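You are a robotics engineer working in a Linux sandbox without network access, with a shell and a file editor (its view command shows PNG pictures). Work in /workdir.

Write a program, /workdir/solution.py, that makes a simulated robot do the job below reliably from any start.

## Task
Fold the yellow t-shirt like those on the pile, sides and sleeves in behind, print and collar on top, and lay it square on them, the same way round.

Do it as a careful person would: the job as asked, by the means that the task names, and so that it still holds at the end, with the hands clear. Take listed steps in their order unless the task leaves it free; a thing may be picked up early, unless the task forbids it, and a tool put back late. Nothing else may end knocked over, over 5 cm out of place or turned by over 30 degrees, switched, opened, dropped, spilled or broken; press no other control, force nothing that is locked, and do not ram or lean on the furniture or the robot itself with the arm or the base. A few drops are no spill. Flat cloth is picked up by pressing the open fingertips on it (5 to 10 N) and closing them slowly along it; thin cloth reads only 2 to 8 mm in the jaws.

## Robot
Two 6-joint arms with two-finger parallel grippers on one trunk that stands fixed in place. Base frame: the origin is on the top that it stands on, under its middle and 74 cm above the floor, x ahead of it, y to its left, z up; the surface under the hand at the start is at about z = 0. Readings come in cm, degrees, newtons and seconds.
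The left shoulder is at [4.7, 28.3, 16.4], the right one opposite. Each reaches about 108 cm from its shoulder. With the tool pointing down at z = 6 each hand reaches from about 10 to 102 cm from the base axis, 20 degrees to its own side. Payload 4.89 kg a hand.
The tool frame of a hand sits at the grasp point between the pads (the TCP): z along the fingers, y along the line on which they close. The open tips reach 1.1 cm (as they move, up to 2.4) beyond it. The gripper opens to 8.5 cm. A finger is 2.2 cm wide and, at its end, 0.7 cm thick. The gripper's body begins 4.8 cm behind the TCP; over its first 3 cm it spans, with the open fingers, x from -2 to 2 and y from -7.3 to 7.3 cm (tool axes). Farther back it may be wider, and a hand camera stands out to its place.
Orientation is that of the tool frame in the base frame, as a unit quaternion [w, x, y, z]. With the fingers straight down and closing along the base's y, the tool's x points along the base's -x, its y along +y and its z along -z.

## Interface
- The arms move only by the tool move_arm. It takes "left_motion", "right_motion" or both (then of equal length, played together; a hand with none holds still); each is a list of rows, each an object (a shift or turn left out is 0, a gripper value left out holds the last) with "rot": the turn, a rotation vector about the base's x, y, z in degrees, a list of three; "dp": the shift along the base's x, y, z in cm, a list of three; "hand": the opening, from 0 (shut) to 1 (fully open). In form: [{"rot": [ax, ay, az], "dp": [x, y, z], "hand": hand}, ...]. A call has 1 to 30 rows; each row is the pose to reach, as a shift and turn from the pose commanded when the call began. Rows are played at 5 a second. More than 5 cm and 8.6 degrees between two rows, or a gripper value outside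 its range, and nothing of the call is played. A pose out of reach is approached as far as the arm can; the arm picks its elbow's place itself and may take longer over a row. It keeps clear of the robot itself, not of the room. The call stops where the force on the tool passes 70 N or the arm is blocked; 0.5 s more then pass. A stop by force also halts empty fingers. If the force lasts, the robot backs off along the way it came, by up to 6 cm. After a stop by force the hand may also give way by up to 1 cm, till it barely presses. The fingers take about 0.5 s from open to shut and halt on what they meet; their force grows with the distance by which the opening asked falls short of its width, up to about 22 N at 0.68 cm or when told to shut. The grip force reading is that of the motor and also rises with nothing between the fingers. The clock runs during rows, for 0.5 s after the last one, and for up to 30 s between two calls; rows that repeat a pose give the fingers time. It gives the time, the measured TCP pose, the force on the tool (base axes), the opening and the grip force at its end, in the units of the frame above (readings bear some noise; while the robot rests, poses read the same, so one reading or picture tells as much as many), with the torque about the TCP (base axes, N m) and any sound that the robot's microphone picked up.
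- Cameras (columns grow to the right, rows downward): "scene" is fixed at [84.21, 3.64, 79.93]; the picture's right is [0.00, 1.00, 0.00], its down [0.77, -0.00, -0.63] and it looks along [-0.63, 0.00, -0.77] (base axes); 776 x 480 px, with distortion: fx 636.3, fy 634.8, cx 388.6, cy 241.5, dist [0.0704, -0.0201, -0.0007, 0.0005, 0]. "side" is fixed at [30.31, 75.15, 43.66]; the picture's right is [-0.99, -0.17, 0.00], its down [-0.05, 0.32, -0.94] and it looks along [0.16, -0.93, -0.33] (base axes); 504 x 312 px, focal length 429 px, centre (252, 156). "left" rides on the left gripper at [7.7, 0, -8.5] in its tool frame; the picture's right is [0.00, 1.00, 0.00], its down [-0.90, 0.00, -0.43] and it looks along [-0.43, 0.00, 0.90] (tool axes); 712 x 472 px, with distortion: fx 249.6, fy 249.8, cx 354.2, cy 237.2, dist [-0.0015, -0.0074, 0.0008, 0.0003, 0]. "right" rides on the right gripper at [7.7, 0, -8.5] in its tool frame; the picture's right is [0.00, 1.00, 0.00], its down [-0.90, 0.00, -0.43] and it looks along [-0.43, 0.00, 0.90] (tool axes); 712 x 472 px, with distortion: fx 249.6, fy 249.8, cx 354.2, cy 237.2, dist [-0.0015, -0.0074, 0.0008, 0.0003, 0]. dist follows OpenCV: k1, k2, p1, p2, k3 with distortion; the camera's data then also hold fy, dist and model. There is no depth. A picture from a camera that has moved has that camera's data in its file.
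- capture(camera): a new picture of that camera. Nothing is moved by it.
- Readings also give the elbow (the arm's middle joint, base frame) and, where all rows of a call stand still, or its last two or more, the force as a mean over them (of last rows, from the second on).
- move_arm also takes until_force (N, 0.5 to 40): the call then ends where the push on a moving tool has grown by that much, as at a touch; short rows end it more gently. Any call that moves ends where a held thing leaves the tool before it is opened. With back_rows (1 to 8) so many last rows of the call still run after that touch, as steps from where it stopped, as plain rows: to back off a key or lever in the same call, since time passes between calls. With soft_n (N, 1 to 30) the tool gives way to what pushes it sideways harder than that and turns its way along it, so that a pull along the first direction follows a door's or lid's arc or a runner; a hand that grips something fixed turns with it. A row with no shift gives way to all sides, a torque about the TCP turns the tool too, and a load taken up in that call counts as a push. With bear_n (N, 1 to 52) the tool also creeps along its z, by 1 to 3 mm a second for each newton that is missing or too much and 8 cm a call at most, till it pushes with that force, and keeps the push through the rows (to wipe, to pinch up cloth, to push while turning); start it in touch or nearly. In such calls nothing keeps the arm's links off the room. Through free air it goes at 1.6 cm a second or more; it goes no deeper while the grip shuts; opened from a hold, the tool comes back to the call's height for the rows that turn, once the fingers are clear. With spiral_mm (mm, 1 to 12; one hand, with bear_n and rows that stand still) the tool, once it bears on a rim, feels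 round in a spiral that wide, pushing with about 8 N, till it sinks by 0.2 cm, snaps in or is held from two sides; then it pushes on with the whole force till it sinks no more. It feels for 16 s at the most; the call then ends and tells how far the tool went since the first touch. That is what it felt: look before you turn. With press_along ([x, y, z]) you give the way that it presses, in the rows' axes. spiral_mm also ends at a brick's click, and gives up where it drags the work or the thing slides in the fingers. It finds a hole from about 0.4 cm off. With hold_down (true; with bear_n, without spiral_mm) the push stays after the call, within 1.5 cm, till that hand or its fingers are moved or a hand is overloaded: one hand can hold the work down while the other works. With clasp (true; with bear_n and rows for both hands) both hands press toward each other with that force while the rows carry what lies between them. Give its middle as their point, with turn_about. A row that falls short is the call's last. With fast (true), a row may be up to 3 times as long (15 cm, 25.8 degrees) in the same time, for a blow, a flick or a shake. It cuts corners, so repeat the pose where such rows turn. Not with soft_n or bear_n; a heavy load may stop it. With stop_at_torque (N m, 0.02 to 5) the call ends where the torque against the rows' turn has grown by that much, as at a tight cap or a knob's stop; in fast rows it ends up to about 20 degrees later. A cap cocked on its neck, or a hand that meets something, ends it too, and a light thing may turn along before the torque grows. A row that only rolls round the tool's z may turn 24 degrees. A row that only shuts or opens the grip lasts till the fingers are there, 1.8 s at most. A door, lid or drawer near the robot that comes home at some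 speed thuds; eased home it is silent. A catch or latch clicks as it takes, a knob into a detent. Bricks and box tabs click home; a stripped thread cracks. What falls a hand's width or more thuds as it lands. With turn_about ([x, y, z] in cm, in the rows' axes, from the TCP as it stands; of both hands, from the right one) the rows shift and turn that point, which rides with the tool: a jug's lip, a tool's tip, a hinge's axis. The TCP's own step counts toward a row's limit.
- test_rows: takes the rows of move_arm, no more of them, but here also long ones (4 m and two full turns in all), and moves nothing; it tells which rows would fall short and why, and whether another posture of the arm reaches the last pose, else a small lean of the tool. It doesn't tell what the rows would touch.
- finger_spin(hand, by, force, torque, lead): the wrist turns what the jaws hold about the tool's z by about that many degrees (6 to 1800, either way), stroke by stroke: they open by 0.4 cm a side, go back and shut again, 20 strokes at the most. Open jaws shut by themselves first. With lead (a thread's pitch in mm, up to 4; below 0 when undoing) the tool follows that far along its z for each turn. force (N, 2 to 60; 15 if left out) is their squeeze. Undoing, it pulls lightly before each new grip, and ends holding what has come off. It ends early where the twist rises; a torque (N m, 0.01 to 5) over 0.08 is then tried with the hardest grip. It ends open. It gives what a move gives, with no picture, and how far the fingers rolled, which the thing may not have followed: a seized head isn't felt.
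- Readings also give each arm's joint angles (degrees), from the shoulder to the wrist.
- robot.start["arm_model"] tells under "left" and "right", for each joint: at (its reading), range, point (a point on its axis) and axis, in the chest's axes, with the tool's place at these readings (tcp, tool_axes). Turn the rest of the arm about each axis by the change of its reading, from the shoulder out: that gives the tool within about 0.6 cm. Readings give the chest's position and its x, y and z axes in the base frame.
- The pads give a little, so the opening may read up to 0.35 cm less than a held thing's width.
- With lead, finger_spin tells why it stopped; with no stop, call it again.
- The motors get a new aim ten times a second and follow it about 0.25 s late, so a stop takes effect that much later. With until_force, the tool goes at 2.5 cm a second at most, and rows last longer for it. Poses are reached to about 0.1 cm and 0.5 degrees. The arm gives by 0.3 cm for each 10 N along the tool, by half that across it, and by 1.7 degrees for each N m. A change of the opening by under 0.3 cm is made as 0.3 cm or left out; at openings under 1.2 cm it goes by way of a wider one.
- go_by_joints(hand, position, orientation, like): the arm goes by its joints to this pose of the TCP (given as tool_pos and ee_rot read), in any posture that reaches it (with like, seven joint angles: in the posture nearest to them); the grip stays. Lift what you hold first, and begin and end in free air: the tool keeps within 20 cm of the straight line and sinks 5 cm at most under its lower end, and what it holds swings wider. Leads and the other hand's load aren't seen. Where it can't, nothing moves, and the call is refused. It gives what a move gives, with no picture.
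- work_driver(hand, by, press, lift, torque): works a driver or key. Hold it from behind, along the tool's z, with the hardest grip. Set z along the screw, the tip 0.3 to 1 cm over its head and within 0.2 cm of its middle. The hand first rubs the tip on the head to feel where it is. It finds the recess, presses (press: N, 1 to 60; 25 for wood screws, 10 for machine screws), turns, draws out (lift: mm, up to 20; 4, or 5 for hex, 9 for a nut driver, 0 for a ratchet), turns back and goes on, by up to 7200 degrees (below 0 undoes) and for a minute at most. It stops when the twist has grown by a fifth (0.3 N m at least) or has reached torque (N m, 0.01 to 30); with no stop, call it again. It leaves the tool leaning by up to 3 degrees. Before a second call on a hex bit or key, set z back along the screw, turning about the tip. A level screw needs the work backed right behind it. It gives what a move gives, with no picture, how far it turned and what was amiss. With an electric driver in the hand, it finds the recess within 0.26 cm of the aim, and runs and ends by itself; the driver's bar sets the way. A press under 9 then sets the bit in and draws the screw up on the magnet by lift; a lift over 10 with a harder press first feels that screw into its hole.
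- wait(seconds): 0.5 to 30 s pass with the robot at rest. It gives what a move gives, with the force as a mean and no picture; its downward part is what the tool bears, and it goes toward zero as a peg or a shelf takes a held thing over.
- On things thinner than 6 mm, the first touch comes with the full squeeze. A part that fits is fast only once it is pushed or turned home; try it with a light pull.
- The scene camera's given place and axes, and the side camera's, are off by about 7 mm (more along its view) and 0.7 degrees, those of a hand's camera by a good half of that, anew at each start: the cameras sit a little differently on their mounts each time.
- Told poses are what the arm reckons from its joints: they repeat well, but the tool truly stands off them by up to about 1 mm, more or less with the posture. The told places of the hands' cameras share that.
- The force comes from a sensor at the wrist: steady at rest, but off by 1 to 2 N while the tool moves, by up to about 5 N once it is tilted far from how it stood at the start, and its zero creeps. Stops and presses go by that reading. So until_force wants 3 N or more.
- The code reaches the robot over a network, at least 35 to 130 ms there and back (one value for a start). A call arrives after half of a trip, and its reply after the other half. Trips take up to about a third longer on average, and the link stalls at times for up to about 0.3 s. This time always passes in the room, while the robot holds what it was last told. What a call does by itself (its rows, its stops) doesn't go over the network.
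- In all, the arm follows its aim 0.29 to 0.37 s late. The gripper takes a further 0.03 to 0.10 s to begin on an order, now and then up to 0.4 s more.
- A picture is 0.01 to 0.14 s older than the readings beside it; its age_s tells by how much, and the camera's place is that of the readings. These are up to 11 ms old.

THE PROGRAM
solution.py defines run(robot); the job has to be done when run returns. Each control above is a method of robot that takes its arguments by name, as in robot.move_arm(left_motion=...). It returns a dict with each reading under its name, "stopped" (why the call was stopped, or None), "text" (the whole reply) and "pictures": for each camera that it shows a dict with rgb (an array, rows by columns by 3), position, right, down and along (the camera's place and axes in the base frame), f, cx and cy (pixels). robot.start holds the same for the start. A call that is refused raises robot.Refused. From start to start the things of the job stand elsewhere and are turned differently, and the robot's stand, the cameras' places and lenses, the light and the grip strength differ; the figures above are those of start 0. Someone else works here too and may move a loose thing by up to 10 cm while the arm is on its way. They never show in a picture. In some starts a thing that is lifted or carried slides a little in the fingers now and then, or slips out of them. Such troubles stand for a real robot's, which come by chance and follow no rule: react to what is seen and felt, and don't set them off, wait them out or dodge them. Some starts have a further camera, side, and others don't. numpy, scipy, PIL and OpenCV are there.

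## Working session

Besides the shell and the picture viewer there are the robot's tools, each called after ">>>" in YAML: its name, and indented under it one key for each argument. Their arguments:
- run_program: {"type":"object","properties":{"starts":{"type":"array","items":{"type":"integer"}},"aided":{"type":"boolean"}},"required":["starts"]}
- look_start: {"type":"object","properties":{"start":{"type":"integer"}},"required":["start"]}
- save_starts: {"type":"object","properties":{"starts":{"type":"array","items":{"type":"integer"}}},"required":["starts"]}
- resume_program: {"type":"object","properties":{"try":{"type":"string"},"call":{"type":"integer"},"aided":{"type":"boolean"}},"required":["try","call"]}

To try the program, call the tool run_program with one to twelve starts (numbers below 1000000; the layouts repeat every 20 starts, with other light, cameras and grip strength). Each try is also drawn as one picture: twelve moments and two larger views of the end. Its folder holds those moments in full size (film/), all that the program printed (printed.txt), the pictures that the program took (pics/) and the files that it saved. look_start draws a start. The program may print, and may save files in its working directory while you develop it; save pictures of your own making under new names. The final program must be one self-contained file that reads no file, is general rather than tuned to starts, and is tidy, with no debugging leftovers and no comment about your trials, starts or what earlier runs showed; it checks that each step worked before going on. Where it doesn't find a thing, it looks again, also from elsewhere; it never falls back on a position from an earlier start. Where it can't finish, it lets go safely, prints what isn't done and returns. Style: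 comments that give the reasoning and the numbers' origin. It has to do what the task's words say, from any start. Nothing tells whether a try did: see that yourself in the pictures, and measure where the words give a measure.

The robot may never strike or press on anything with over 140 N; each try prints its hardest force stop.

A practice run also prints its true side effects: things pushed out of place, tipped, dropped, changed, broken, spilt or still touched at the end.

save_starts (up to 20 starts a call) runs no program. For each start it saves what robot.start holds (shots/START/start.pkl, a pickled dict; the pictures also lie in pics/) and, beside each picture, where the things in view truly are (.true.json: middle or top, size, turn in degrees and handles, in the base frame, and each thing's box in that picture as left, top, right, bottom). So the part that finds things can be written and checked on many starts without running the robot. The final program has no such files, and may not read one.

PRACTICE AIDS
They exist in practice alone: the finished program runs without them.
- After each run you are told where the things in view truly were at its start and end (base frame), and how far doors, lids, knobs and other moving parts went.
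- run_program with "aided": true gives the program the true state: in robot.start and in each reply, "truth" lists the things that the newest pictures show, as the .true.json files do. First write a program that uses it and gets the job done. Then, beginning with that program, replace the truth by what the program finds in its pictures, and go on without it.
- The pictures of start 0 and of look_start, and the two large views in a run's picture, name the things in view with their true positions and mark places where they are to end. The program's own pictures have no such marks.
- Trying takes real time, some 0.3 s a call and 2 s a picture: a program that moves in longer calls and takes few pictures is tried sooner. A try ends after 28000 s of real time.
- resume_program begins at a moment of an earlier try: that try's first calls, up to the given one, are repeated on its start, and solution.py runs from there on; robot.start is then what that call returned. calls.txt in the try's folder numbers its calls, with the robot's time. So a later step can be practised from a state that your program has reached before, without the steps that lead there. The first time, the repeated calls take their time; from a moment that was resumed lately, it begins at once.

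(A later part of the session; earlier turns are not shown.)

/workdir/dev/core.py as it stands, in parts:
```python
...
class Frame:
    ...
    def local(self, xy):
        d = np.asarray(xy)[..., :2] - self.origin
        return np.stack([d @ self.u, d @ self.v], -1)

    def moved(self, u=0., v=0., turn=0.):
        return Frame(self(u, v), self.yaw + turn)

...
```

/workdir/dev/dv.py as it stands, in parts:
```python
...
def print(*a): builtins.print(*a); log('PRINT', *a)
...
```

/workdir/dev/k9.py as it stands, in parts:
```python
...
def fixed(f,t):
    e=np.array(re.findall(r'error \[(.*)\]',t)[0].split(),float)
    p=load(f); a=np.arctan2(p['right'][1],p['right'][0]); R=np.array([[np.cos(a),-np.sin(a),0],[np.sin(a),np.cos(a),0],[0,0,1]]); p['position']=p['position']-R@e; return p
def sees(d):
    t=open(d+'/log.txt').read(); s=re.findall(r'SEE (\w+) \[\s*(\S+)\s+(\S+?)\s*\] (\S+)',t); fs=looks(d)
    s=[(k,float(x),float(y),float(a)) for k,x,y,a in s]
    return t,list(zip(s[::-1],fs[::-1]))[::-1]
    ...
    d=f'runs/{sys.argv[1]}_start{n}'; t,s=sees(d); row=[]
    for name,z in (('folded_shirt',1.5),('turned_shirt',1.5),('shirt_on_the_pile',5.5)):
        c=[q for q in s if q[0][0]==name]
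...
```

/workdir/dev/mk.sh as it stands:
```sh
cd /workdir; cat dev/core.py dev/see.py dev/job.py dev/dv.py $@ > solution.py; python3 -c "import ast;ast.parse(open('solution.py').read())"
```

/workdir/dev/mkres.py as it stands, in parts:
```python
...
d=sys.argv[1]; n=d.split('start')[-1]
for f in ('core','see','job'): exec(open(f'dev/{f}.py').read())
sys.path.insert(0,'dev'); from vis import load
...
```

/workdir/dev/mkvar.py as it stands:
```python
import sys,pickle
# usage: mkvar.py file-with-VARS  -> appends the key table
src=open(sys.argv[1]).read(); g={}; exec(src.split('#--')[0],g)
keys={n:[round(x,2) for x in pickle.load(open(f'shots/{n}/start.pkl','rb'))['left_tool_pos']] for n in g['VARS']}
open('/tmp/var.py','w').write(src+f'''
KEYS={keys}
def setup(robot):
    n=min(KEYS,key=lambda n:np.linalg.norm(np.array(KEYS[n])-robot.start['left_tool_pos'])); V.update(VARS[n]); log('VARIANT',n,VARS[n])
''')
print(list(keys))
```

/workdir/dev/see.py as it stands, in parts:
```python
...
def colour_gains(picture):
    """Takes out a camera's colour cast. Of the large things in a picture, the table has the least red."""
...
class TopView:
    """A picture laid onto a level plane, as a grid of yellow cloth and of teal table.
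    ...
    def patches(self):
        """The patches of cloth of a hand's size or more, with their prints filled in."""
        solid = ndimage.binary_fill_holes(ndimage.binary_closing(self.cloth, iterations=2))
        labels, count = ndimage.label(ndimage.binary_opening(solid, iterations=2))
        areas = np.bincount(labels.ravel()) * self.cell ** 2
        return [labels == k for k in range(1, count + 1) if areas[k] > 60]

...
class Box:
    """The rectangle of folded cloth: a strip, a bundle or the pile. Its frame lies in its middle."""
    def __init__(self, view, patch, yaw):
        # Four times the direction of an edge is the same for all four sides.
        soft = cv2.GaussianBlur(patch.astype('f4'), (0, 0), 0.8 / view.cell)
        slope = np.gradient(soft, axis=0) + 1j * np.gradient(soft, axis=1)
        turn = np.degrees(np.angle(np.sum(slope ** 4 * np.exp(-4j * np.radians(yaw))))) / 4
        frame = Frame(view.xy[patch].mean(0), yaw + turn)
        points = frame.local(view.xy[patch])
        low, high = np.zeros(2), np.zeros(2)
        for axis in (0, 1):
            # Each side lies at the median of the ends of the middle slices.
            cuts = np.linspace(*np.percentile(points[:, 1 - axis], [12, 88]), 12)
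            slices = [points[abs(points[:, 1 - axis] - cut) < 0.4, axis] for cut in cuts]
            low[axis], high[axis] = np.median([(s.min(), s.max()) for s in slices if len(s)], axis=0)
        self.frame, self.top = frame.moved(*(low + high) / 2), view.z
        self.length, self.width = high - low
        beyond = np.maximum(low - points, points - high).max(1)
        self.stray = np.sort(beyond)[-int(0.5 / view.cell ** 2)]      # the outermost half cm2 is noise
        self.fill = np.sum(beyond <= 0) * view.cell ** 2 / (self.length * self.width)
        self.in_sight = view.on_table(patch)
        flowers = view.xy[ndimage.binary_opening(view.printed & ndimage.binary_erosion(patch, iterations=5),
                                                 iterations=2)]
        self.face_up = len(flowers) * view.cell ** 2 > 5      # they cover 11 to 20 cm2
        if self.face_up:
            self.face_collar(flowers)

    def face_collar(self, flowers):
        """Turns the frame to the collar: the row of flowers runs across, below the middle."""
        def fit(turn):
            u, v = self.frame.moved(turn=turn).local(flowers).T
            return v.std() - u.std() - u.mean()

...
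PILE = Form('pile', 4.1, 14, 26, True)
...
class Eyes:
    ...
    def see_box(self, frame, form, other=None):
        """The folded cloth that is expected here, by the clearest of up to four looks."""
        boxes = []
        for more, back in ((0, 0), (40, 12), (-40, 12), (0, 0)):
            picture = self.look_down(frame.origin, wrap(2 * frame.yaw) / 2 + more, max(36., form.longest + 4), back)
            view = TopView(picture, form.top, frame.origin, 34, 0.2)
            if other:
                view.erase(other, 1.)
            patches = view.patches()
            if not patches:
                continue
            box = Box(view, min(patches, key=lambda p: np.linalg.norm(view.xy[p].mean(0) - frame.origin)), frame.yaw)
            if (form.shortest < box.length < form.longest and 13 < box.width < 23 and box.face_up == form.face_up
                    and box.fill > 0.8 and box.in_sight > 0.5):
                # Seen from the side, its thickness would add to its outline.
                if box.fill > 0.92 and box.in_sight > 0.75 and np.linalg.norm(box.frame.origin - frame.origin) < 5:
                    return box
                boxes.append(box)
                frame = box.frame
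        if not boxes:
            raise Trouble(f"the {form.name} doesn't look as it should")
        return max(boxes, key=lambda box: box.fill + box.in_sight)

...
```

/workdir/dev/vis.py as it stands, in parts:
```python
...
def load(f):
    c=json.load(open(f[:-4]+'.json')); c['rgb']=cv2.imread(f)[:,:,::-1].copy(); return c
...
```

View /workdir/pics/m.png

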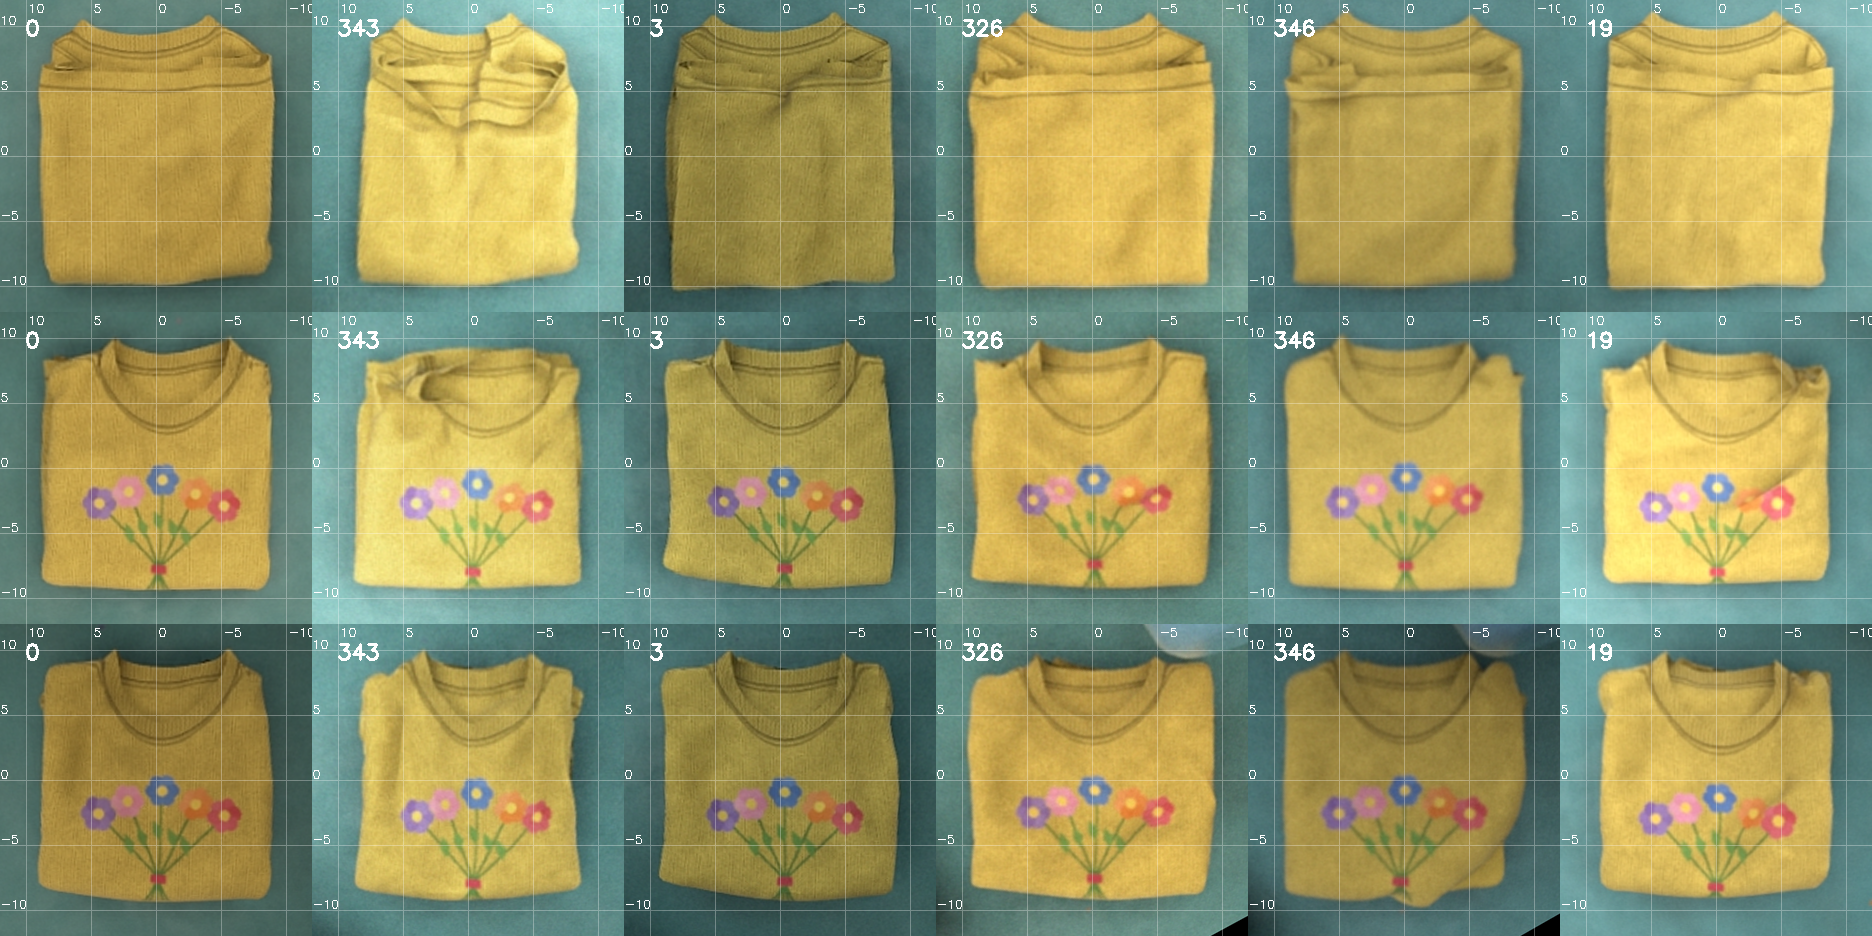

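```bash
cd /workdir; cat > dev/m1.py <<'EOF'
import sys,glob,re; sys.path.insert(0,'dev')
for f in ('core','see','job'): exec(open(f'dev/{f}.py').read())
from k9 import sees, fixed, load
out=[]
def fc(self, flowers):
    r=[]
    for turn in (0,90,180,-90):
        u,v=(self.frame.moved(turn=turn).local(flowers)-self.frame.moved(turn=turn).local(flowers).mean(0)).T
        r.append((v.std()-u.std(), -np.mean(u*v*v), -self.frame.moved(turn=turn).local(flowers)[:,0].mean()))
    self.r=np.array(r); self.n=len(flowers)*0.04
Box.face_collar=fc
for d in sorted(sum([glob.glob(f'runs/{r}_*') for r in sys.argv[1:]],[])):
    try: t,s=sees(d)
    except Exception as e: print(d,e); continue
    g=colour_gains(load(f'{d}/pics/000_right.png')); line=[]
    for (k,x,y,a),f in s:
        if k not in ('pile','turned_shirt','shirt_on_the_pile'): continue
        z={'pile':4.1,'turned_shirt':2,'shirt_on_the_pile':6.1}[k]
        v=TopView(dict(fixed(f,t),gains=g),z,(x,y),20,0.2); P=v.patches()
        if not P: continue
        p=min(P,key=lambda p: np.linalg.norm(v.xy[p].mean(0)-(x,y)))
        if np.linalg.norm(v.xy[p].mean(0)-(x,y))>2: continue
        b=Box(v,p,a)
        if b.face_up:
            i=np.argmax(b.r[:,0]+b.r[:,1]/4); line.append(f"{k[0]}:{i}/{b.r[i,0]:.1f}/{b.r[i,1]:.1f}/{b.n:.0f}")
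    print(d[5:],*line)
EOF
python3 dev/m1.py 034 035 037
```

```text
034_start400 p:0/1.3/1.6/15 p:0/1.4/1.8/15 t:2/1.2/0.5/13 s:0/2.1/5.2/13
034_start403 p:2/0.9/0.3/14 p:2/0.9/0.2/14 t:2/1.1/0.4/12 s:0/2.1/4.2/13
034_start404 p:0/1.3/1.3/15 p:0/1.2/1.2/15 t:2/1.1/0.3/13 s:0/1.7/4.9/15
034_start406 p:0/1.2/1.4/15 p:2/0.9/0.3/14 t:0/1.9/4.2/15 s:2/1.2/0.3/12
034_start408 p:0/1.2/1.4/15 p:0/1.2/1.4/15 t:0/1.7/2.5/13 s:0/1.6/1.4/13
034_start410 p:0/1.3/1.7/14 p:0/1.5/2.5/15 t:0/1.5/2.1/14 s:2/1.0/0.5/12
034_start411 p:0/1.3/1.8/14 p:0/1.3/1.3/14 t:2/1.2/0.5/12 s:2/1.0/0.6/12
034_start412 p:0/1.3/1.9/15 p:0/1.3/1.9/15 t:2/1.0/0.5/13 s:0/1.3/1.5/13
034_start413 p:0/1.2/1.2/14 p:0/1.2/1.0/14 t:0/1.4/1.5/14 s:2/1.2/0.3/13
034_start414 p:0/1.3/2.1/15 p:0/1.3/2.0/15 t:0/1.5/1.4/14 s:0/2.0/5.2/15
034_start415 p:0/1.3/1.9/15 p:0/1.2/1.2/15 t:0/1.9/1.1/14 s:0/1.8/5.2/13
034_start419 p:0/1.4/2.1/14 p:2/0.9/0.2/14 t:0/1.9/3.0/14 s:0/2.2/7.2/14
035_start0 p:0/1.3/1.6/15 p:0/1.4/1.9/15 t:0/1.6/2.4/14 s:0/1.6/0.8/14
035_start19 p:2/0.9/0.1/14 p:2/0.9/0.2/14 t:0/1.9/3.9/13 s:0/2.1/6.3/14
035_start3 p:2/0.9/0.3/13 p:0/1.2/1.1/14 t:0/1.4/1.9/13 s:0/1.8/5.7/14
035_start303 p:2/0.9/0.2/14 p:2/0.9/0.2/14 t:0/1.4/1.5/14 p:2/0.9/0.3/14 t:0/1.7/3.9/16 s:2/1.1/0.3/13
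035_start306 p:0/1.2/1.4/14 p:2/0.9/0.2/14 t:2/1.0/0.4/12 s:0/1.8/5.4/13
035_start319 p:2/0.9/0.2/14 p:2/0.9/0.2/14 t:0/2.4/5.0/15 s:2/1.1/0.7/11
035_start323 p:2/0.9/0.2/13 p:2/0.9/0.2/13 t:0/1.3/2.4/13 p:2/0.9/0.2/14 t:2/0.9/0.5/12 s:0/1.4/1.9/12
035_start326 p:0/1.2/1.2/15 p:2/0.9/0.2/14 t:2/1.2/0.4/12 s:0/1.6/3.7/13
035_start339 p:0/1.2/1.5/14 p:2/0.9/0.1/14 t:2/1.0/0.2/13 s:2/1.1/0.5/12
035_start343 p:0/1.2/1.0/15 p:2/0.9/0.2/15 t:0/1.7/4.7/15 s:0/1.5/4.1/14
035_start346 p:2/0.9/0.2/14 p:2/0.9/0.2/14 t:0/1.4/1.2/14 s:0/2.3/5.8/16
035_start6 p:0/1.5/2.5/15 p:2/0.9/0.2/14 t:0/2.0/4.0/15 s:0/1.4/1.5/14
037_start0 p:0/1.3/1.6/15 p:0/1.2/1.3/14 t:0/1.5/1.0/13 p:0/1.2/1.3/15 t:2/1.0/0.2/12 s:1/1.5/2.0/12
037_start20 p:0/1.3/1.9/16 p:0/1.4/1.9/16 t:2/1.5/3.5/14 s:0/1.2/0.2/11
037_start3 p:2/0.9/0.2/13 p:2/0.9/0.2/14 t:0/1.5/1.5/13 p:2/0.9/0.3/13 t:2/1.6/1.6/13 p:2/0.9/0.2/13 t:2/1.5/1.8/14 p:2/0.9/0.3/13 t:0/1.7/4.6/13 p:2/0.9/0.2/14 t:0/1.4/1.1/12 p:2/0.9/0.2/13 t:0/1.0/0.5/12 p:2/0.9/0.3/13 t:2/1.7/2.3/12 s:0/1.1/0.3/11
037_start303 p:2/0.9/0.2/14 p:2/0.9/0.2/14 t:0/1.3/1.1/15 p:2/0.9/0.3/14 t:0/1.6/2.6/15 p:2/0.9/0.3/14 t:1/1.3/1.0/14 p:2/0.9/0.2/14 t:2/1.0/0.4/13 s:2/1.1/0.4/12
037_start306 p:0/1.2/1.3/14 p:2/0.9/0.2/14 t:0/1.5/0.4/13 p:2/0.9/0.3/14 t:0/1.1/0.4/12 p:2/0.9/0.2/14 t:2/1.2/0.2/11 s:0/1.2/0.1/10
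037_start323 p:2/0.9/0.3/13 p:2/0.9/0.2/14 t:2/2.1/2.6/12 p:2/0.9/0.2/13 t:2/1.5/2.5/10 p:2/0.9/0.2/13 t:2/1.6/1.3/10 p:2/0.9/0.3/13 t:0/0.6/0.3/10 p:2/0.9/0.2/13 t:3/0.6/0.5/8 p:2/0.9/0.2/13 t:2/1.4/1.8/11 p:2/0.9/0.1/13 t:1/1.1/1.1/10
037_start326 p:0/1.2/1.4/15 p:0/1.2/1.5/15 t:1/1.2/0.5/10 p:2/0.9/0.2/14 t:3/0.9/0.3/11
037_start343 p:2/0.9/0.3/14 p:2/0.9/0.2/15 t:0/1.7/2.6/12 p:2/0.9/0.2/15 t:0/1.9/4.3/14 p:2/0.9/0.3/15 t:0/1.6/3.4/14 p:2/0.9/0.2/14 t:0/1.5/2.3/15 s:0/2.1/6.0/15
037_start346 p:2/0.9/0.2/14 p:2/0.9/0.3/14 t:2/1.3/1.5/15 p:2/0.9/0.3/14 t:0/1.1/0.4/13 s:0/1.0/0.4/12
037_start40 p:0/1.3/1.5/15 p:0/1.3/1.4/15 t:0/2.0/3.5/15 p:0/1.4/2.0/15 t:1/1.4/1.2/14 p:0/1.3/1.4/15 t:0/1.4/1.1/13 p:0/1.4/2.0/16 t:0/1.4/1.4/13 s:0/1.4/1.7/13
037_start6 p:0/1.5/2.5/15 p:2/0.9/0.3/14 t:0/1.4/2.2/14 s:0/1.5/4.3/14
037_start60 p:0/1.3/1.6/15 p:0/1.4/2.0/15 t:0/1.4/1.2/14 p:0/1.3/1.6/15 t:0/1.0/0.3/12 s:2/1.4/2.9/13
```

```bash
cd /workdir; python3 - <<'EOF'
s=open('dev/see.py').read()
s=s.replace('''        flowers = view.xy[ndimage.binary_opening(view.printed & ndimage.binary_erosion(patch, iterations=5),
                                                 iterations=2)]
        self.face_up = len(flowers) * view.cell ** 2 > 5      # they cover 11 to 20 cm2
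        if self.face_up:
            self.face_collar(flowers)

    def face_collar(self, flowers):
        """Turns the frame to the collar: the row of flowers runs across, below the middle."""
        def fit(turn):
            u, v = self.frame.moved(turn=turn).local(flowers).T
''','''        inner = ndimage.binary_erosion(patch, iterations=5)
        self.flowers = view.xy[ndimage.binary_opening(view.printed & inner, iterations=2)]
        self.face_up = len(self.flowers) * view.cell ** 2 > 5      # they cover 11 to 20 cm2

    def face_collar(self):
        """Turns the pile's frame to its collar: its row of flowers runs across, 3 cm below the middle."""
        def fit(turn):
            u, v = self.frame.moved(turn=turn).local(self.flowers).T
''')
s=s.replace('''            if (form.shortest < box.length''','''            if form is PILE and box.face_up:      # the shirt's own way round is known from what was done to it
                box.face_collar()
            if (form.shortest < box.length''')
open('dev/see.py','w').write(s)
s=open('dev/v2.py').read()
a=s.index('VARS='); b=s.index('#--')
s=s[:a]+'''VARS={0:dict(hold=1.2,off=2.5),20:dict(hold=0,off=1.5,early=1),40:dict(hold=2.5,off=3,inset=4.5),60:dict(hold=-1.2,off=0,reach=32.2,inset=4.5),
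      3:dict(hold=2.5,off=3,reach=32.2),303:dict(hold=1.2,off=2,inset=5.5,tilt=25),323:dict(hold=0,off=1.5,reach=32.2,early=1),343:dict(hold=3.5,off=4,inset=4.5,reach=32.7),
      6:dict(hold=1.2,off=2,reach=32.2,inset=4.5),306:dict(hold=0,off=0,reach=32.2),326:dict(hold=2.5,off=2.5,inset=5.5,reach=33.7),346:dict(hold=2,off=2,early=1,inset=4.5)}
'''+s[b:]
open('dev/v2.py','w').write(s)
EOF
python3 dev/mkvar.py dev/v2.py; sh dev/mk.sh /tmp/var.py
```

```text
[0, 20, 40, 60, 3, 303, 323, 343, 6, 306, 326, 346]
```

>>> run_program:
  starts: [0,20,40,60,3,303,323,343,6,306,326,346]
  aided: true

```text
start 0: the program ran to its end; ended at 229 s after 102 calls; force stops 0; side effects: none; picture: runs/038_start0/film.png
truly, at the start (base frame, cm): yellow t-shirt middle [39.6, 5.7, 0.2], its own corners (two of the hem, then the upper outer ends) [[22.8, -13.4, 0.2], [16.3, 16.0, 0.3], [44.5, 30.4, 0.3], [54.4, -14.6, 0.3]], the middle of its top edge [57.2, 9.6, 0.2], 100% lying open; folded yellow t-shirt middle [42.8, -33.2, 3.0], turned -118.0 degrees; folded yellow t-shirt middle [42.5, -34.0, 1.0], turned -121.0 degrees; silk primula pot middle [74.0, 52.8, 6.5], turned -90.0 degrees
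truly, at the end (base frame, cm): yellow t-shirt middle [40.7, -32.0, 5.8], its own corners (two of the hem, then the upper outer ends) [[47.9, -30.5, 4.9], [43.6, -38.4, 4.5], [46.0, -30.3, 5.6], [41.0, -35.5, 4.6]], the middle of its top edge [49.9, -38.4, 4.2], 27% lying open; folded yellow t-shirt middle [42.8, -33.2, 3.0], turned -118.0 degrees; folded yellow t-shirt middle [42.5, -34.0, 1.0], turned -121.0 degrees
The shirt lies folded on the pile.

start 20: the program ran to its end; ended at 222 s after 102 calls; force stops 0; side effects: none; picture: runs/038_start20/film.png
truly, at the start (base frame, cm): yellow t-shirt middle [39.6, 5.7, 0.2], its own corners (two of the hem, then the upper outer ends) [[22.8, -13.4, 0.2], [16.3, 16.0, 0.3], [44.5, 30.4, 0.3], [54.4, -14.6, 0.3]], the middle of its top edge [57.2, 9.6, 0.2], 100% lying open; folded yellow t-shirt middle [42.8, -33.2, 3.0], turned -118.0 degrees; silk primula pot middle [74.0, 52.8, 6.5], turned -90.0 degrees; folded yellow t-shirt middle [42.5, -34.0, 1.0], turned -121.0 degrees
truly, at the end (base frame, cm): yellow t-shirt middle [40.3, -32.3, 5.9], its own corners (two of the hem, then the upper outer ends) [[47.0, -29.1, 4.7], [41.3, -39.5, 4.5], [46.1, -32.2, 5.5], [40.6, -34.6, 4.6]], the middle of its top edge [45.7, -35.2, 4.2], 25% lying open; folded yellow t-shirt middle [42.8, -33.2, 3.0], turned -118.0 degrees; folded yellow t-shirt middle [42.5, -34.0, 1.0], turned -121.0 degrees
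The shirt lies folded on the pile.

start 40: the program ran to its end; ended at 199 s after 87 calls; force stops 0; side effects: none; picture: runs/038_start40/film.png
truly, at the start (base frame, cm): yellow t-shirt middle [39.6, 5.7, 0.2], its own corners (two of the hem, then the upper outer ends) [[22.8, -13.4, 0.2], [16.3, 16.0, 0.3], [44.5, 30.4, 0.3], [54.4, -14.6, 0.3]], the middle of its top edge [57.2, 9.6, 0.2], 100% lying open; folded yellow t-shirt middle [42.8, -33.2, 3.0], turned -118.0 degrees; folded yellow t-shirt middle [42.5, -34.0, 1.0], turned -121.0 degrees; silk primula pot middle [74.0, 52.8, 6.5], turned -90.0 degrees
truly, at the end (base frame, cm): yellow t-shirt middle [48.2, 7.8, 1.5], its own corners (two of the hem, then the upper outer ends) [[51.3, 0.2, 0.2], [40.8, 4.1, 0.4], [50.7, 2.8, 1.6], [45.4, 6.7, 0.5]], the middle of its top edge [44.2, -2.8, 0.2], 29% lying open; folded yellow t-shirt middle [42.8, -33.2, 3.0], turned -118.0 degrees; folded yellow t-shirt middle [42.5, -34.0, 1.0], turned -121.0 degrees
Stopped: the left hand fell short. Not done: laying it on the pile.

start 60: the program ran to its end; ended at 224 s after 102 calls; force stops 0; side effects: none; picture: runs/038_start60/film.png
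truly, at the start (base frame, cm): yellow t-shirt middle [39.6, 5.7, 0.2], its own corners (two of the hem, then the upper outer ends) [[22.8, -13.4, 0.2], [16.3, 16.0, 0.3], [44.5, 30.4, 0.3], [54.4, -14.6, 0.3]], the middle of its top edge [57.2, 9.6, 0.2], 100% lying open; folded yellow t-shirt middle [42.8, -33.2, 3.0], turned -118.0 degrees; folded yellow t-shirt middle [42.5, -34.0, 1.0], turned -121.0 degrees; silk primula pot middle [74.0, 52.8, 6.5], turned -90.0 degrees
truly, at the end (base frame, cm): yellow t-shirt middle [40.4, -32.1, 5.8], its own corners (two of the hem, then the upper outer ends) [[47.9, -29.5, 5.1], [42.1, -39.8, 5.7], [46.2, -31.8, 5.0], [40.9, -35.0, 4.6]], the middle of its top edge [46.1, -35.2, 4.3], 26% lying open; folded yellow t-shirt middle [42.8, -33.2, 3.0], turned -118.0 degrees; folded yellow t-shirt middle [42.5, -34.0, 1.0], turned -121.0 degrees
The shirt lies folded on the pile.

start 3: the program ran to its end; ended at 285 s after 135 calls; force stops 0; side effects: none; picture: runs/038_start3/film.png
truly, at the start (base frame, cm): yellow t-shirt middle [33.3, -5.9, 0.2], its own corners (two of the hem, then the upper outer ends) [[13.4, -21.8, 0.2], [12.2, 8.3, 0.3], [42.4, 17.5, 0.3], [44.3, -28.5, 0.3]], the middle of its top edge [51.3, -5.1, 0.2], 100% lying open; silk primula pot middle [64.0, 47.8, 6.5], turned -90.0 degrees; folded yellow t-shirt middle [33.2, -44.9, 3.0], turned -63.0 degrees; folded yellow t-shirt middle [34.0, -45.1, 1.0], turned -66.0 degrees
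truly, at the end (base frame, cm): yellow t-shirt middle [32.1, -45.6, 5.8], its own corners (two of the hem, then the upper outer ends) [[33.4, -38.9, 4.2], [38.6, -48.6, 4.4], [34.0, -40.9, 5.2], [35.8, -47.3, 4.9]], the middle of its top edge [42.1, -41.1, 4.2], 28% lying open; folded yellow t-shirt middle [33.2, -44.9, 3.0], turned -63.0 degrees; folded yellow t-shirt middle [34.0, -45.1, 1.0], turned -66.0 degrees
The shirt lies folded on the pile.

start 303: the program ran to its end; ended at 300 s after 135 calls; force stops 0; side effects: none; picture: runs/038_start303/film.png
truly, at the start (base frame, cm): yellow t-shirt middle [33.3, -5.9, 0.2], its own corners (two of the hem, then the upper outer ends) [[13.4, -21.8, 0.2], [12.2, 8.3, 0.3], [42.4, 17.5, 0.3], [44.3, -28.5, 0.3]], the middle of its top edge [51.3, -5.1, 0.2], 100% lying open; folded yellow t-shirt middle [33.2, -44.9, 3.0], turned -63.0 degrees; silk primula pot middle [64.0, 47.8, 6.5], turned -90.0 degrees; folded yellow t-shirt middle [34.0, -45.1, 1.0], turned -66.0 degrees
truly, at the end (base frame, cm): yellow t-shirt middle [32.4, -45.2, 5.9], its own corners (two of the hem, then the upper outer ends) [[35.4, -38.8, 4.6], [39.1, -46.8, 5.2], [31.4, -42.0, 5.9], [33.8, -45.9, 6.2]], the middle of its top edge [41.3, -42.8, 4.2], 25% lying open; folded yellow t-shirt middle [33.2, -44.9, 3.0], turned -63.0 degrees; folded yellow t-shirt middle [34.0, -45.1, 1.0], turned -66.0 degrees; silk primula pot middle [64.0, 47.8, 6.5], turned -90.0 degrees
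The shirt lies folded on the pile.

start 323: the program ran to its end; ended at 283 s after 119 calls; force stops 0; side effects: none; picture: runs/038_start323/film.png
truly, at the start (base frame, cm): yellow t-shirt middle [33.3, -5.9, 0.2], its own corners (two of the hem, then the upper outer ends) [[13.4, -21.8, 0.2], [12.2, 8.3, 0.3], [42.4, 17.5, 0.3], [44.3, -28.5, 0.3]], the middle of its top edge [51.3, -5.1, 0.2], 100% lying open; silk primula pot middle [64.0, 47.8, 6.5], turned -90.0 degrees; folded yellow t-shirt middle [33.2, -44.9, 3.0], turned -63.0 degrees; folded yellow t-shirt middle [34.0, -45.1, 1.0], turned -66.0 degrees
truly, at the end (base frame, cm): yellow t-shirt middle [31.1, -46.3, 6.0], its own corners (two of the hem, then the upper outer ends) [[32.0, -39.0, 4.4], [36.9, -48.9, 4.9], [34.2, -42.2, 4.9], [33.3, -47.4, 5.9]], the middle of its top edge [37.1, -43.7, 4.2], 26% lying open; folded yellow t-shirt middle [33.2, -44.9, 3.0], turned -63.0 degrees; folded yellow t-shirt middle [34.0, -45.1, 1.0], turned -66.0 degrees; silk primula pot middle [64.0, 47.8, 6.5], turned -90.0 degrees
The shirt lies folded on the pile.

start 343: the program ran to its end; ended at 341 s after 159 calls; force stops 0; side effects: none; picture: runs/038_start343/film.png
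truly, at the start (base frame, cm): yellow t-shirt middle [33.3, -5.9, 0.2], its own corners (two of the hem, then the upper outer ends) [[13.4, -21.8, 0.2], [12.2, 8.3, 0.3], [42.4, 17.5, 0.3], [44.3, -28.5, 0.3]], the middle of its top edge [51.3, -5.1, 0.2], 100% lying open; silk primula pot middle [64.0, 47.8, 6.5], turned -90.0 degrees; folded yellow t-shirt middle [33.2, -44.9, 3.0], turned -63.0 degrees; folded yellow t-shirt middle [34.0, -45.1, 1.0], turned -66.0 degrees
truly, at the end (base frame, cm): yellow t-shirt middle [34.9, -40.7, 4.7], its own corners (two of the hem, then the upper outer ends) [[37.0, -27.2, 3.5], [43.1, -29.6, 0.7], [34.0, -40.6, 5.1], [31.1, -40.3, 4.5]], the middle of its top edge [43.0, -43.4, 4.2], 33% lying open; folded yellow t-shirt middle [33.2, -44.9, 3.0], turned -63.0 degrees; folded yellow t-shirt middle [34.0, -45.1, 1.0], turned -66.0 degrees; silk primula pot middle [64.0, 47.8, 6.5], turned -90.0 degrees
The shirt lies folded on the pile, but it doesn't lie square on the pile and it isn't the size of those on the pile and a part of it sticks out.

start 6: the program ran to its end; ended at 320 s after 124 calls; force stops 0; side effects: none; picture: runs/038_start6/film.png
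truly, at the start (base frame, cm): yellow t-shirt middle [28.9, 3.7, 0.2], its own corners (two of the hem, then the upper outer ends) [[7.2, 17.0, 0.2], [35.1, 28.3, 0.3], [54.0, 3.0, 0.3], [11.4, -14.4, 0.3]], the middle of its top edge [35.7, -13.0, 0.2], 100% lying open; silk primula pot middle [82.6, 13.3, 6.5], turned -135.0 degrees
truly, at the end (base frame, cm): yellow t-shirt middle [-9.8, -19.6, 5.8], its own corners (two of the hem, then the upper outer ends) [[-0.9, -21.7, 4.5], [-12.4, -26.1, 5.3], [-7.8, -22.3, 4.6], [-10.9, -20.8, 4.5]], the middle of its top edge [-5.8, -25.1, 4.3], 27% lying open; folded yellow t-shirt middle [-8.8, -21.0, 3.0], turned -145.0 degrees; folded yellow t-shirt middle [-9.1, -21.7, 1.0], turned -148.0 degrees
The shirt lies folded on the pile.

start 306: the program ran to its end; ended at 304 s after 124 calls; force stops 0; side effects: none; picture: runs/038_start306/film.png
truly, at the start (base frame, cm): yellow t-shirt middle [28.9, 3.7, 0.2], its own corners (two of the hem, then the upper outer ends) [[7.2, 17.0, 0.2], [35.1, 28.3, 0.3], [54.0, 3.0, 0.3], [11.4, -14.4, 0.3]], the middle of its top edge [35.7, -13.0, 0.2], 100% lying open; silk primula pot middle [82.6, 13.3, 6.5], turned -135.0 degrees
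truly, at the end (base frame, cm): yellow t-shirt middle [-9.8, -19.5, 5.9], its own corners (two of the hem, then the upper outer ends) [[-1.8, -21.3, 4.4], [-11.2, -26.2, 5.6], [-4.4, -21.8, 5.6], [-9.6, -24.3, 4.2]], the middle of its top edge [-6.7, -26.7, 4.2], 24% lying open; folded yellow t-shirt middle [-8.8, -21.0, 3.0], turned -145.0 degrees; folded yellow t-shirt middle [-9.1, -21.7, 1.0], turned -148.0 degrees
The shirt lies folded on the pile.

start 326: the program ran to its end; ended at 308 s after 124 calls; force stops 0; side effects: none; picture: runs/038_start326/film.png
truly, at the start (base frame, cm): yellow t-shirt middle [28.9, 3.7, 0.2], its own corners (two of the hem, then the upper outer ends) [[7.2, 17.0, 0.2], [35.1, 28.3, 0.3], [54.0, 3.0, 0.3], [11.4, -14.4, 0.3]], the middle of its top edge [35.7, -13.0, 0.2], 100% lying open; silk primula pot middle [82.6, 13.3, 6.5], turned -135.0 degrees; silk primula pot middle [101.1, 31.9, 6.5], turned -135.0 degrees
truly, at the end (base frame, cm): yellow t-shirt middle [-9.4, -19.6, 5.7], its own corners (two of the hem, then the upper outer ends) [[-2.6, -22.7, 4.5], [-10.1, -28.1, 4.6], [-4.0, -18.4, 6.3], [-10.6, -22.7, 5.6]], the middle of its top edge [-4.1, -29.3, 4.2], 26% lying open; folded yellow t-shirt middle [-8.8, -21.0, 3.0], turned -145.0 degrees; folded yellow t-shirt middle [-9.1, -21.7, 1.0], turned -148.0 degrees
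The shirt lies folded on the pile.

start 346: the program ran to its end; ended at 309 s after 125 calls; force stops 0; side effects: none; picture: runs/038_start346/film.png
truly, at the start (base frame, cm): yellow t-shirt middle [28.9, 3.7, 0.2], its own corners (two of the hem, then the upper outer ends) [[7.2, 17.0, 0.2], [35.1, 28.3, 0.3], [54.0, 3.0, 0.3], [11.4, -14.4, 0.3]], the middle of its top edge [35.7, -13.0, 0.2], 100% lying open; silk primula pot middle [82.6, 13.3, 6.5], turned -135.0 degrees; silk primula pot middle [101.1, 31.9, 6.5], turned -135.0 degrees
truly, at the end (base frame, cm): yellow t-shirt middle [-9.5, -19.5, 5.9], its own corners (two of the hem, then the upper outer ends) [[-2.0, -21.4, 4.6], [-11.4, -27.3, 4.5], [-4.9, -21.8, 4.9], [-10.0, -21.9, 4.6]], the middle of its top edge [-4.5, -29.1, 4.2], 28% lying open; folded yellow t-shirt middle [-8.8, -21.0, 3.0], turned -145.0 degrees; folded yellow t-shirt middle [-9.1, -21.7, 1.0], turned -148.0 degrees
The shirt lies folded on the pile.
```

```bash
cd /workdir; python3 dev/k9.py 038 0 20 60 3 303 323; cp pics/m.png pics/m1.png; python3 dev/k9.py 038 343 6 306 326 346 40; for n in 0 20 60 3 303 323 343 6 306 326 346; do echo -n "== $n "; grep -E 'SEE (turned|shirt_on)' runs/038_start$n/log.txt | tail -2 | sed 's/.*\] //' | tr '\n' '|'; echo; done; tail -22 runs/038_start40/log.txt | cut -c1-260
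```

```text
== 0 248.24 19.96 16.75 0.5 0.96 1.0|-29.98 19.34 16.96 0.47 0.96 1.0|
== 20 250.6 20.53 17.45 0.7 0.97 1.0|-25.97 19.04 17.75 0.47 0.95 1.0|
== 60 254.8 20.29 17.56 0.54 0.97 1.0|-26.99 18.8 17.35 0.4 0.96 1.0|
== 3 459.01 20.48 17.49 0.63 0.97 1.0|29.26 18.31 17.67 0.75 0.95 1.0|
== 303 470.03 19.87 17.52 0.56 0.96 1.0|25.74 17.27 17.57 0.89 0.93 1.0|
== 323 467.73 20.67 17.47 0.59 0.97 1.0|30.04 18.29 17.69 0.55 0.95 1.0|
== 343 458.09 19.4 17.49 0.82 0.95 1.0|30.95 20.24 20.6 2.98 0.86 1.0|
== 6 240.85 19.87 18.16 1.24 0.95 1.0|-54.78 17.88 18.24 0.44 0.97 1.0|
== 306 221.89 20.05 17.33 0.71 0.97 1.0|-57.1 18.01 17.34 0.53 0.95 0.99|
== 326 227.36 19.05 16.51 0.64 0.97 1.0|-57.77 18.23 16.61 0.57 0.97 0.98|
== 346 222.33 19.23 17.99 0.82 0.97 1.0|-61.3 17.79 18.05 0.52 0.97 0.97|
      true own [4.2 5.1 0.1] [ 3.8 -6.4  0.4] [2.3 3.7 1.8] [ 0.2 -2.9  0.5] neck [ 9.5 -0.9  0.2] c [-1.8 -0.2  1.6] top 4.5
   grip 0 (40, 0, 0) (40, 0, 0)
   PLACE 1 (array([48.,  6.]), 256.1507251603659)
[168.5] travel | l [28.  36.  22.1  0.5] F[-0.1  0.  -0.2] w2.89 | r [47.8  7.2  5.  17.6] F[0.7 0.4 0.2] w8.51
[170.9] press | l [28.  36.  22.1  0.5] F[-0.3 -0.1 -0.3] w2.89 | r [47.8  7.2  0.3 17.6] F[0.1 0.6 0.7] w8.51
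[172.3] press | l [28.  36.  22.1  0.5] F[-0.1  0.2 -0.2] w2.89 | r [47.8  7.2 -0.4 17.6] F[-1.9 -0.5  8.3] w8.55
[174.5] slide | l [28.  36.  22.1  0.5] F[ 0.1  0.1 -0.1] w2.89 | r [47.9  6.6 -0.5 49.7] F[0.3 1.2 9. ] w8.66
[176.7] slide | l [28.  36.  22.1  0.5] F[ 0.5  0.  -0.2] w2.89 | r [48.   6.1 -0.6 81.4] F[-0.4  1.2  8.7] w8.73
[178.2] slide | l [28.  36.  22.   0.5] F[ 0.3  0.3 -0.3] w2.89 | r [48.   6.  11.7 81.6] F[ 0.1  0.1 -0.5] w8.51
[182.2] travel | l [28. 36. 22.  0.] F[ 0.   0.1 -0.3] w2.89 | r [ 47.7 -36.3  24.1 -28.5] F[-0.6  0.7  0.3] w8.51
   SEE pile [ 42.42 -33.42] -28.76 18.12 16.44 0.3 0.95 1.0
      true pile [0.2 0.4 3. ] 0.76
[187.4] travel | l [28.  36.  21.9  0. ] F[0.6 0.1 0.1] w2.89 | r [49.4 11.9 24.1 75.8] F[ 0.1  0.2 -0.1] w8.51
   SEE turned_shirt [47.79  5.97] 252.4 18.97 17.41 0.55 0.97 1.0
      true own [4.4 5.1 0.2] [ 3.9 -6.1  0.4] [2.1 3.7 1.6] [ 0.  -2.5  0.5] neck [ 9.4 -0.8  0.2] c [-1.9 -0.2  1.5] top 4.5
   grip 0 (40, 0, 0) (40, 0, 0)
[196.0] travel | l [  53.4    3.3   12.5 -101.6] F[-0.7  1.8  1.6] w5.74 | r [  40.9    5.8   12.5 -100.3] F[ 0.1  0.  -0.4] w5.92 ('left hand out of reach, approached as far as the arm can', 'row 26 (row 26: the arm would meet the other arm; short by 0.4 cm a
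   TROUBLE in move the left hand fell short
[197.7] retreat | l [  53.4    3.2   18.1 -101.6] F[-0.5  1.1  1.9] w5.74 | r [  40.9    5.8   12.5 -100.2] F[ 0.1  0.3 -0.3] w5.92
[199.1] retreat | l [  53.4    3.3   18.  -101.6] F[-0.5  1.2  1.6] w5.74 | r [  40.9    5.8   13.6 -100.2] F[-0.2 -0.1 -0.8] w5.92 ('right hand out of reach, approached as far as the arm can', 'row 4 (row 4: the arm would meet the other arm; short by 1.6 cm a
PRINT Stopped: the left hand fell short. Not done: laying it on the pile.
real 1091.74 cpu 72.22
```

View /workdir/pics/m1.png

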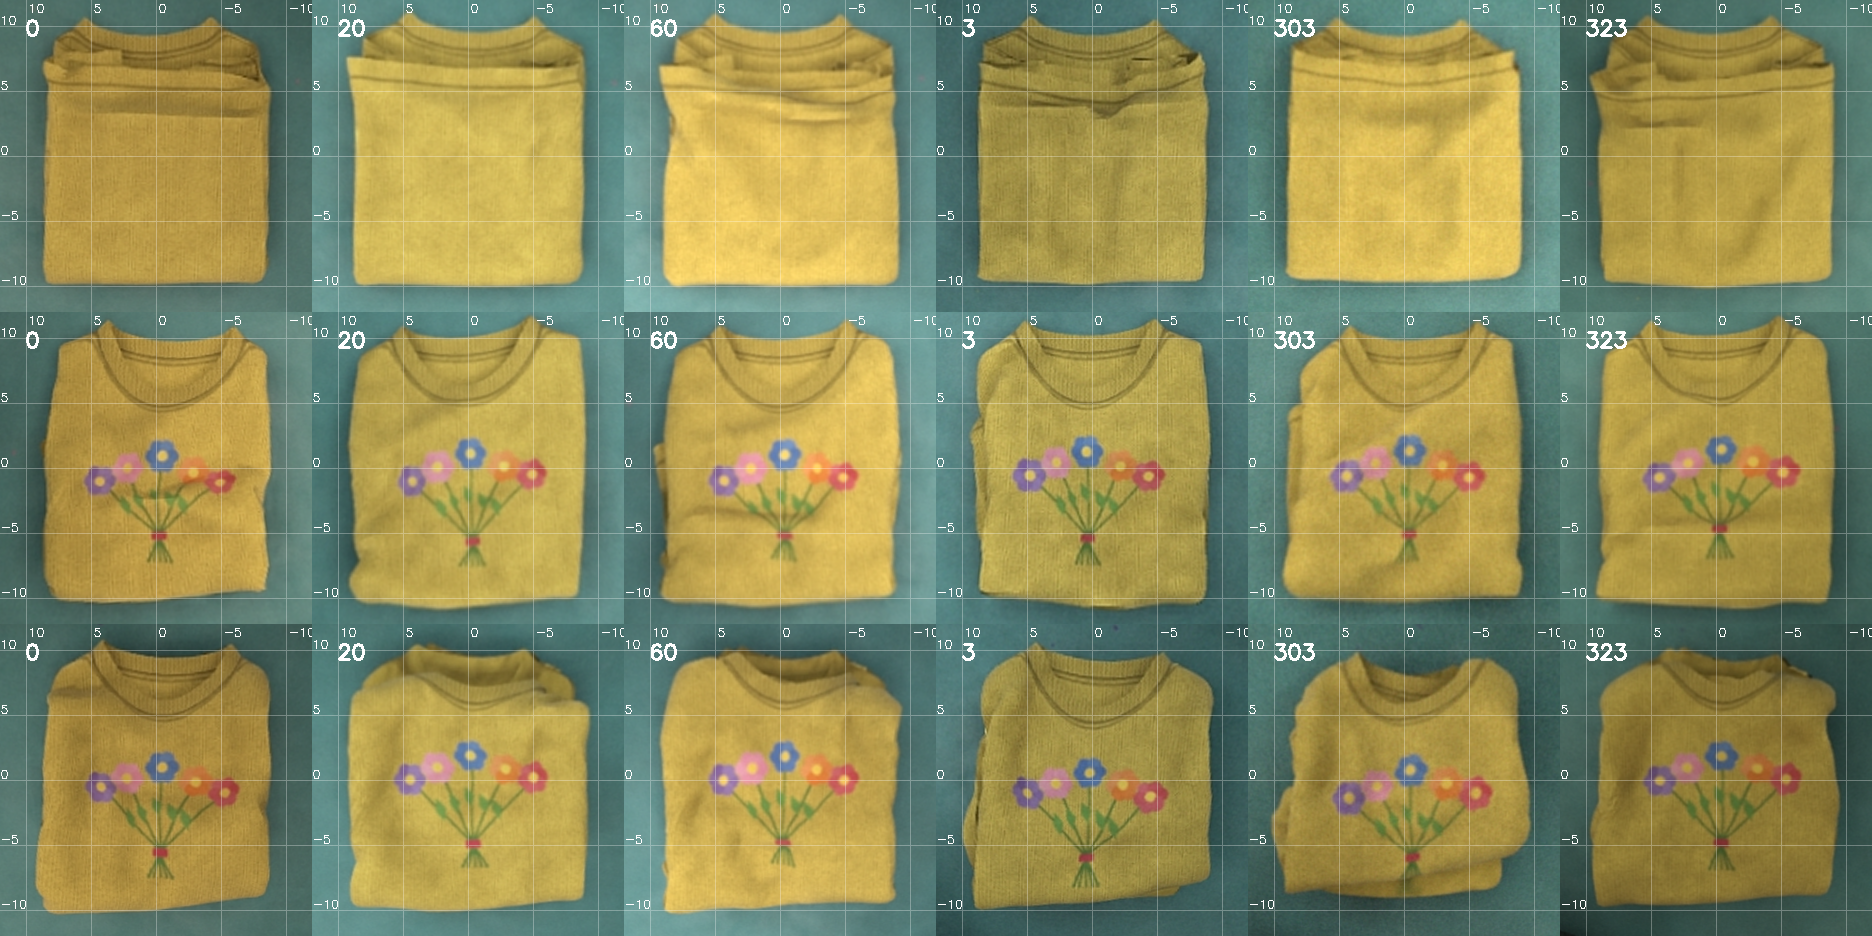

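```bash
cd /workdir; cat runs/036_start0/printed.txt | cut -c1-170; for n in 3 303 323 343 6 306 326 346 19 319 339 0; do echo -n "$n $(grep VARIANT runs/035_start$n/log.txt | cut -d' ' -f3- | tr -d "' ") "; for k in folded_shirt turned_shirt shirt_on_the_pile; do grep "SEE $k" runs/035_start$n/log.txt | tail -1 | sed 's/.*\] //' | awk '{printf "%s ", $2}'; done; echo; done; grep -B3 -A12 'SEE folded_shirt' runs/035_start319/log.txt | tail -14 | cut -c1-170
```

```text
over hem [ 7.7 -4.3  0.6] [7.2 4.1 0.8] neck [9.7 0.9 0.2] c [-0.9 -0.   1.2] w 8.04 8.19
pressed hem [ 7.7 -4.3  0.6] [7.2 4.1 0.8] neck [9.7 0.9 0.2] c [-0.9 -0.   1.2] w 8.25 8.19
close3 hem [ 7.2 -4.3  1. ] [6.8 4.  2.1] neck [8.9 1.  1.1] c [-1.  -0.1  1.2] w 5.0 5.2
close5 hem [ 6.  -4.4  2.4] [6.3 4.1 2.4] neck [7.3 0.9 1. ] c [-1.1 -0.2  1.2] w 3.16 3.2
close7 hem [ 5.2 -4.3  2.5] [5.7 4.1 2.5] neck [6.2 1.2 0.9] c [-1.4 -0.2  1.2] w 1.24 1.09
close8 hem [ 4.9 -4.4  2.6] [5.5 4.3 2.6] neck [5.9 1.2 1. ] c [-1.4 -0.2  1.2] w 0.88 0.88
lift1 hem [ 3.7 -4.4 10.1] [ 4.2  4.2 10.3] neck [4.6 1.2 8.7] c [-1.  -0.2  4.1] w 0.8 0.8
lift hem [-5.1 -4.3 20.4] [-4.8  4.1 20.6] neck [-3.9  1.2 19.2] c [-5.5 -0.3 12. ] w 0.8 0.8
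lay1 hem [-1.2 -4.3 12.8] [-1.   4.  13.1] neck [ 0.3  1.2 12.1] c [ 2.3 -0.3  5.5] w 0.8 0.8
lay hem [-6.9 -4.3  3. ] [-6.7  4.2  3.3] neck [-5.2  1.3  2.9] c [-0.2 -0.3  1.3] w 0.8 0.8
free hem [-9.3 -4.2  1.5] [-8.9  3.8  0.9] neck [-9.7  1.   0.7] c [-0.4 -0.3  1.2] w 2.96 2.92
17.814132099412895 17.05705192065646
3 {t0:10,t1:25,off:2.5} 19.92 17.82 17.6 
303 {t0:6,t1:20,hold:0} 19.97 17.58 17.0 
323 {t0:14,t1:30,over:1.5} 20.0 18.08 17.4 
343 {inset:5.7,off:1.5,hold:0.5} 19.55 17.91 17.56 
6 {t0:10,t1:25,hold:0} 19.74 17.7 16.84 
306 {t0:6,t1:20,over:1.5} 19.52 18.02 17.58 
326 {t0:14,t1:30,off:2.5} 19.87 17.86 17.43 
346 {t0:10,t1:10,off:4,hold:2.5} 19.71 18.19 17.67 
19 {t0:10,t1:35,off:2.5} 20.09 17.25 17.12 
319 {t0:3,t1:25,hold:0} 19.47 17.87 17.25 
339 {t0:8,t1:25,inset:7.4,over:1.5} 20.31 17.4 17.35 
0 {t0:8,t1:25,inset:5.7,off:4,hold:2.5} 19.54 18.2 17.89 
[111.9] travel | l [28.  36.  22.   0.1] F[0.3 0.2 0.3] w2.88 | r [53.3  0.  24.1 28.9] F[ 0.  -0.1  0.4] w8.53
   SEE folded_shirt [48.28 -3.06] 215.73 19.47 18.02 0.62 0.95 1.0
      true own [ 8.1 -5.5  0.8] [6.9 4.  0.6] [ 2.1 -2.   0.6] [2.5 3.5 0.9] neck [9.8 0.4 0.2] c [-0.7  0.3  1.2] top 4.0
   grip 0 (40, 0, 0) (40, 0, 0)
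[117.9] travel | l [ 38.2  -1.8   4.5 -54.4] F[0.1 0.6 0.2] w7.35 | r [ 46.4 -13.1   4.4 125.8] F[-0.2  0.2  0.5] w7.48
   allowed 2.4
[120.6] press | l [ 38.1  -1.7   0.1 -54.4] F[0.2 0.5 1.4] w7.35 | r [ 46.3 -13.1   0.1 125.8] F[0.3 0.  0.7] w7.48
[122.2] press | l [ 38.3  -1.7  -0.6 -54.2] F[ 2.   3.  12.7] w7.6 | r [ 46.6 -13.   -0.6 125.9] F[ 2.3  1.7 12.7] w7.52
[124.9] pinch | l [ 40.7   0.1   0.7 -54.1] F[-1.2 -1.1  8.9] w0.84 | r [ 48.8 -11.2   0.5 125.6] F[-1.3 -1.7  7.9] w0.76
[127.7] handle | l [ 48.3   5.8  17.9 -54.5] F[ 0.  -0.1 -0.1] w0.8 | r [ 56.4  -5.8  17.8 125.7] F[ 0.2 -0.2  0.4] w0.76
[129.7] handle | l [ 34.6  -4.3  18.2 -54. ] F[-0.4  0.4 -0.5] w0.8 | r [ 42.9 -15.6  18.3 125.7] F[0.  0.  0.1] w0.76
[134.1] handle | l [ 48.8   5.9   1.4 -54.6] F[0.  0.8 4.6] w0.8 | r [ 56.8  -5.5   1.2 125.6] F[0.7 0.2 3.8] w0.76
[137.9] let_go | l [ 52.6   8.7  11.9 -54.3] F[ 0.3  0.2 -0.3] w2.88 | r [ 60.8  -2.6  12.  125.6] F[-0.1  0.   0. ] w2.92
[141.6] travel | l [28.  35.9 22.   0. ] F[0.  0.1 0. ] w2.88 | r [ 56.4 -41.2  24.1  29.1] F[0.  0.2 0.7] w8.53
```

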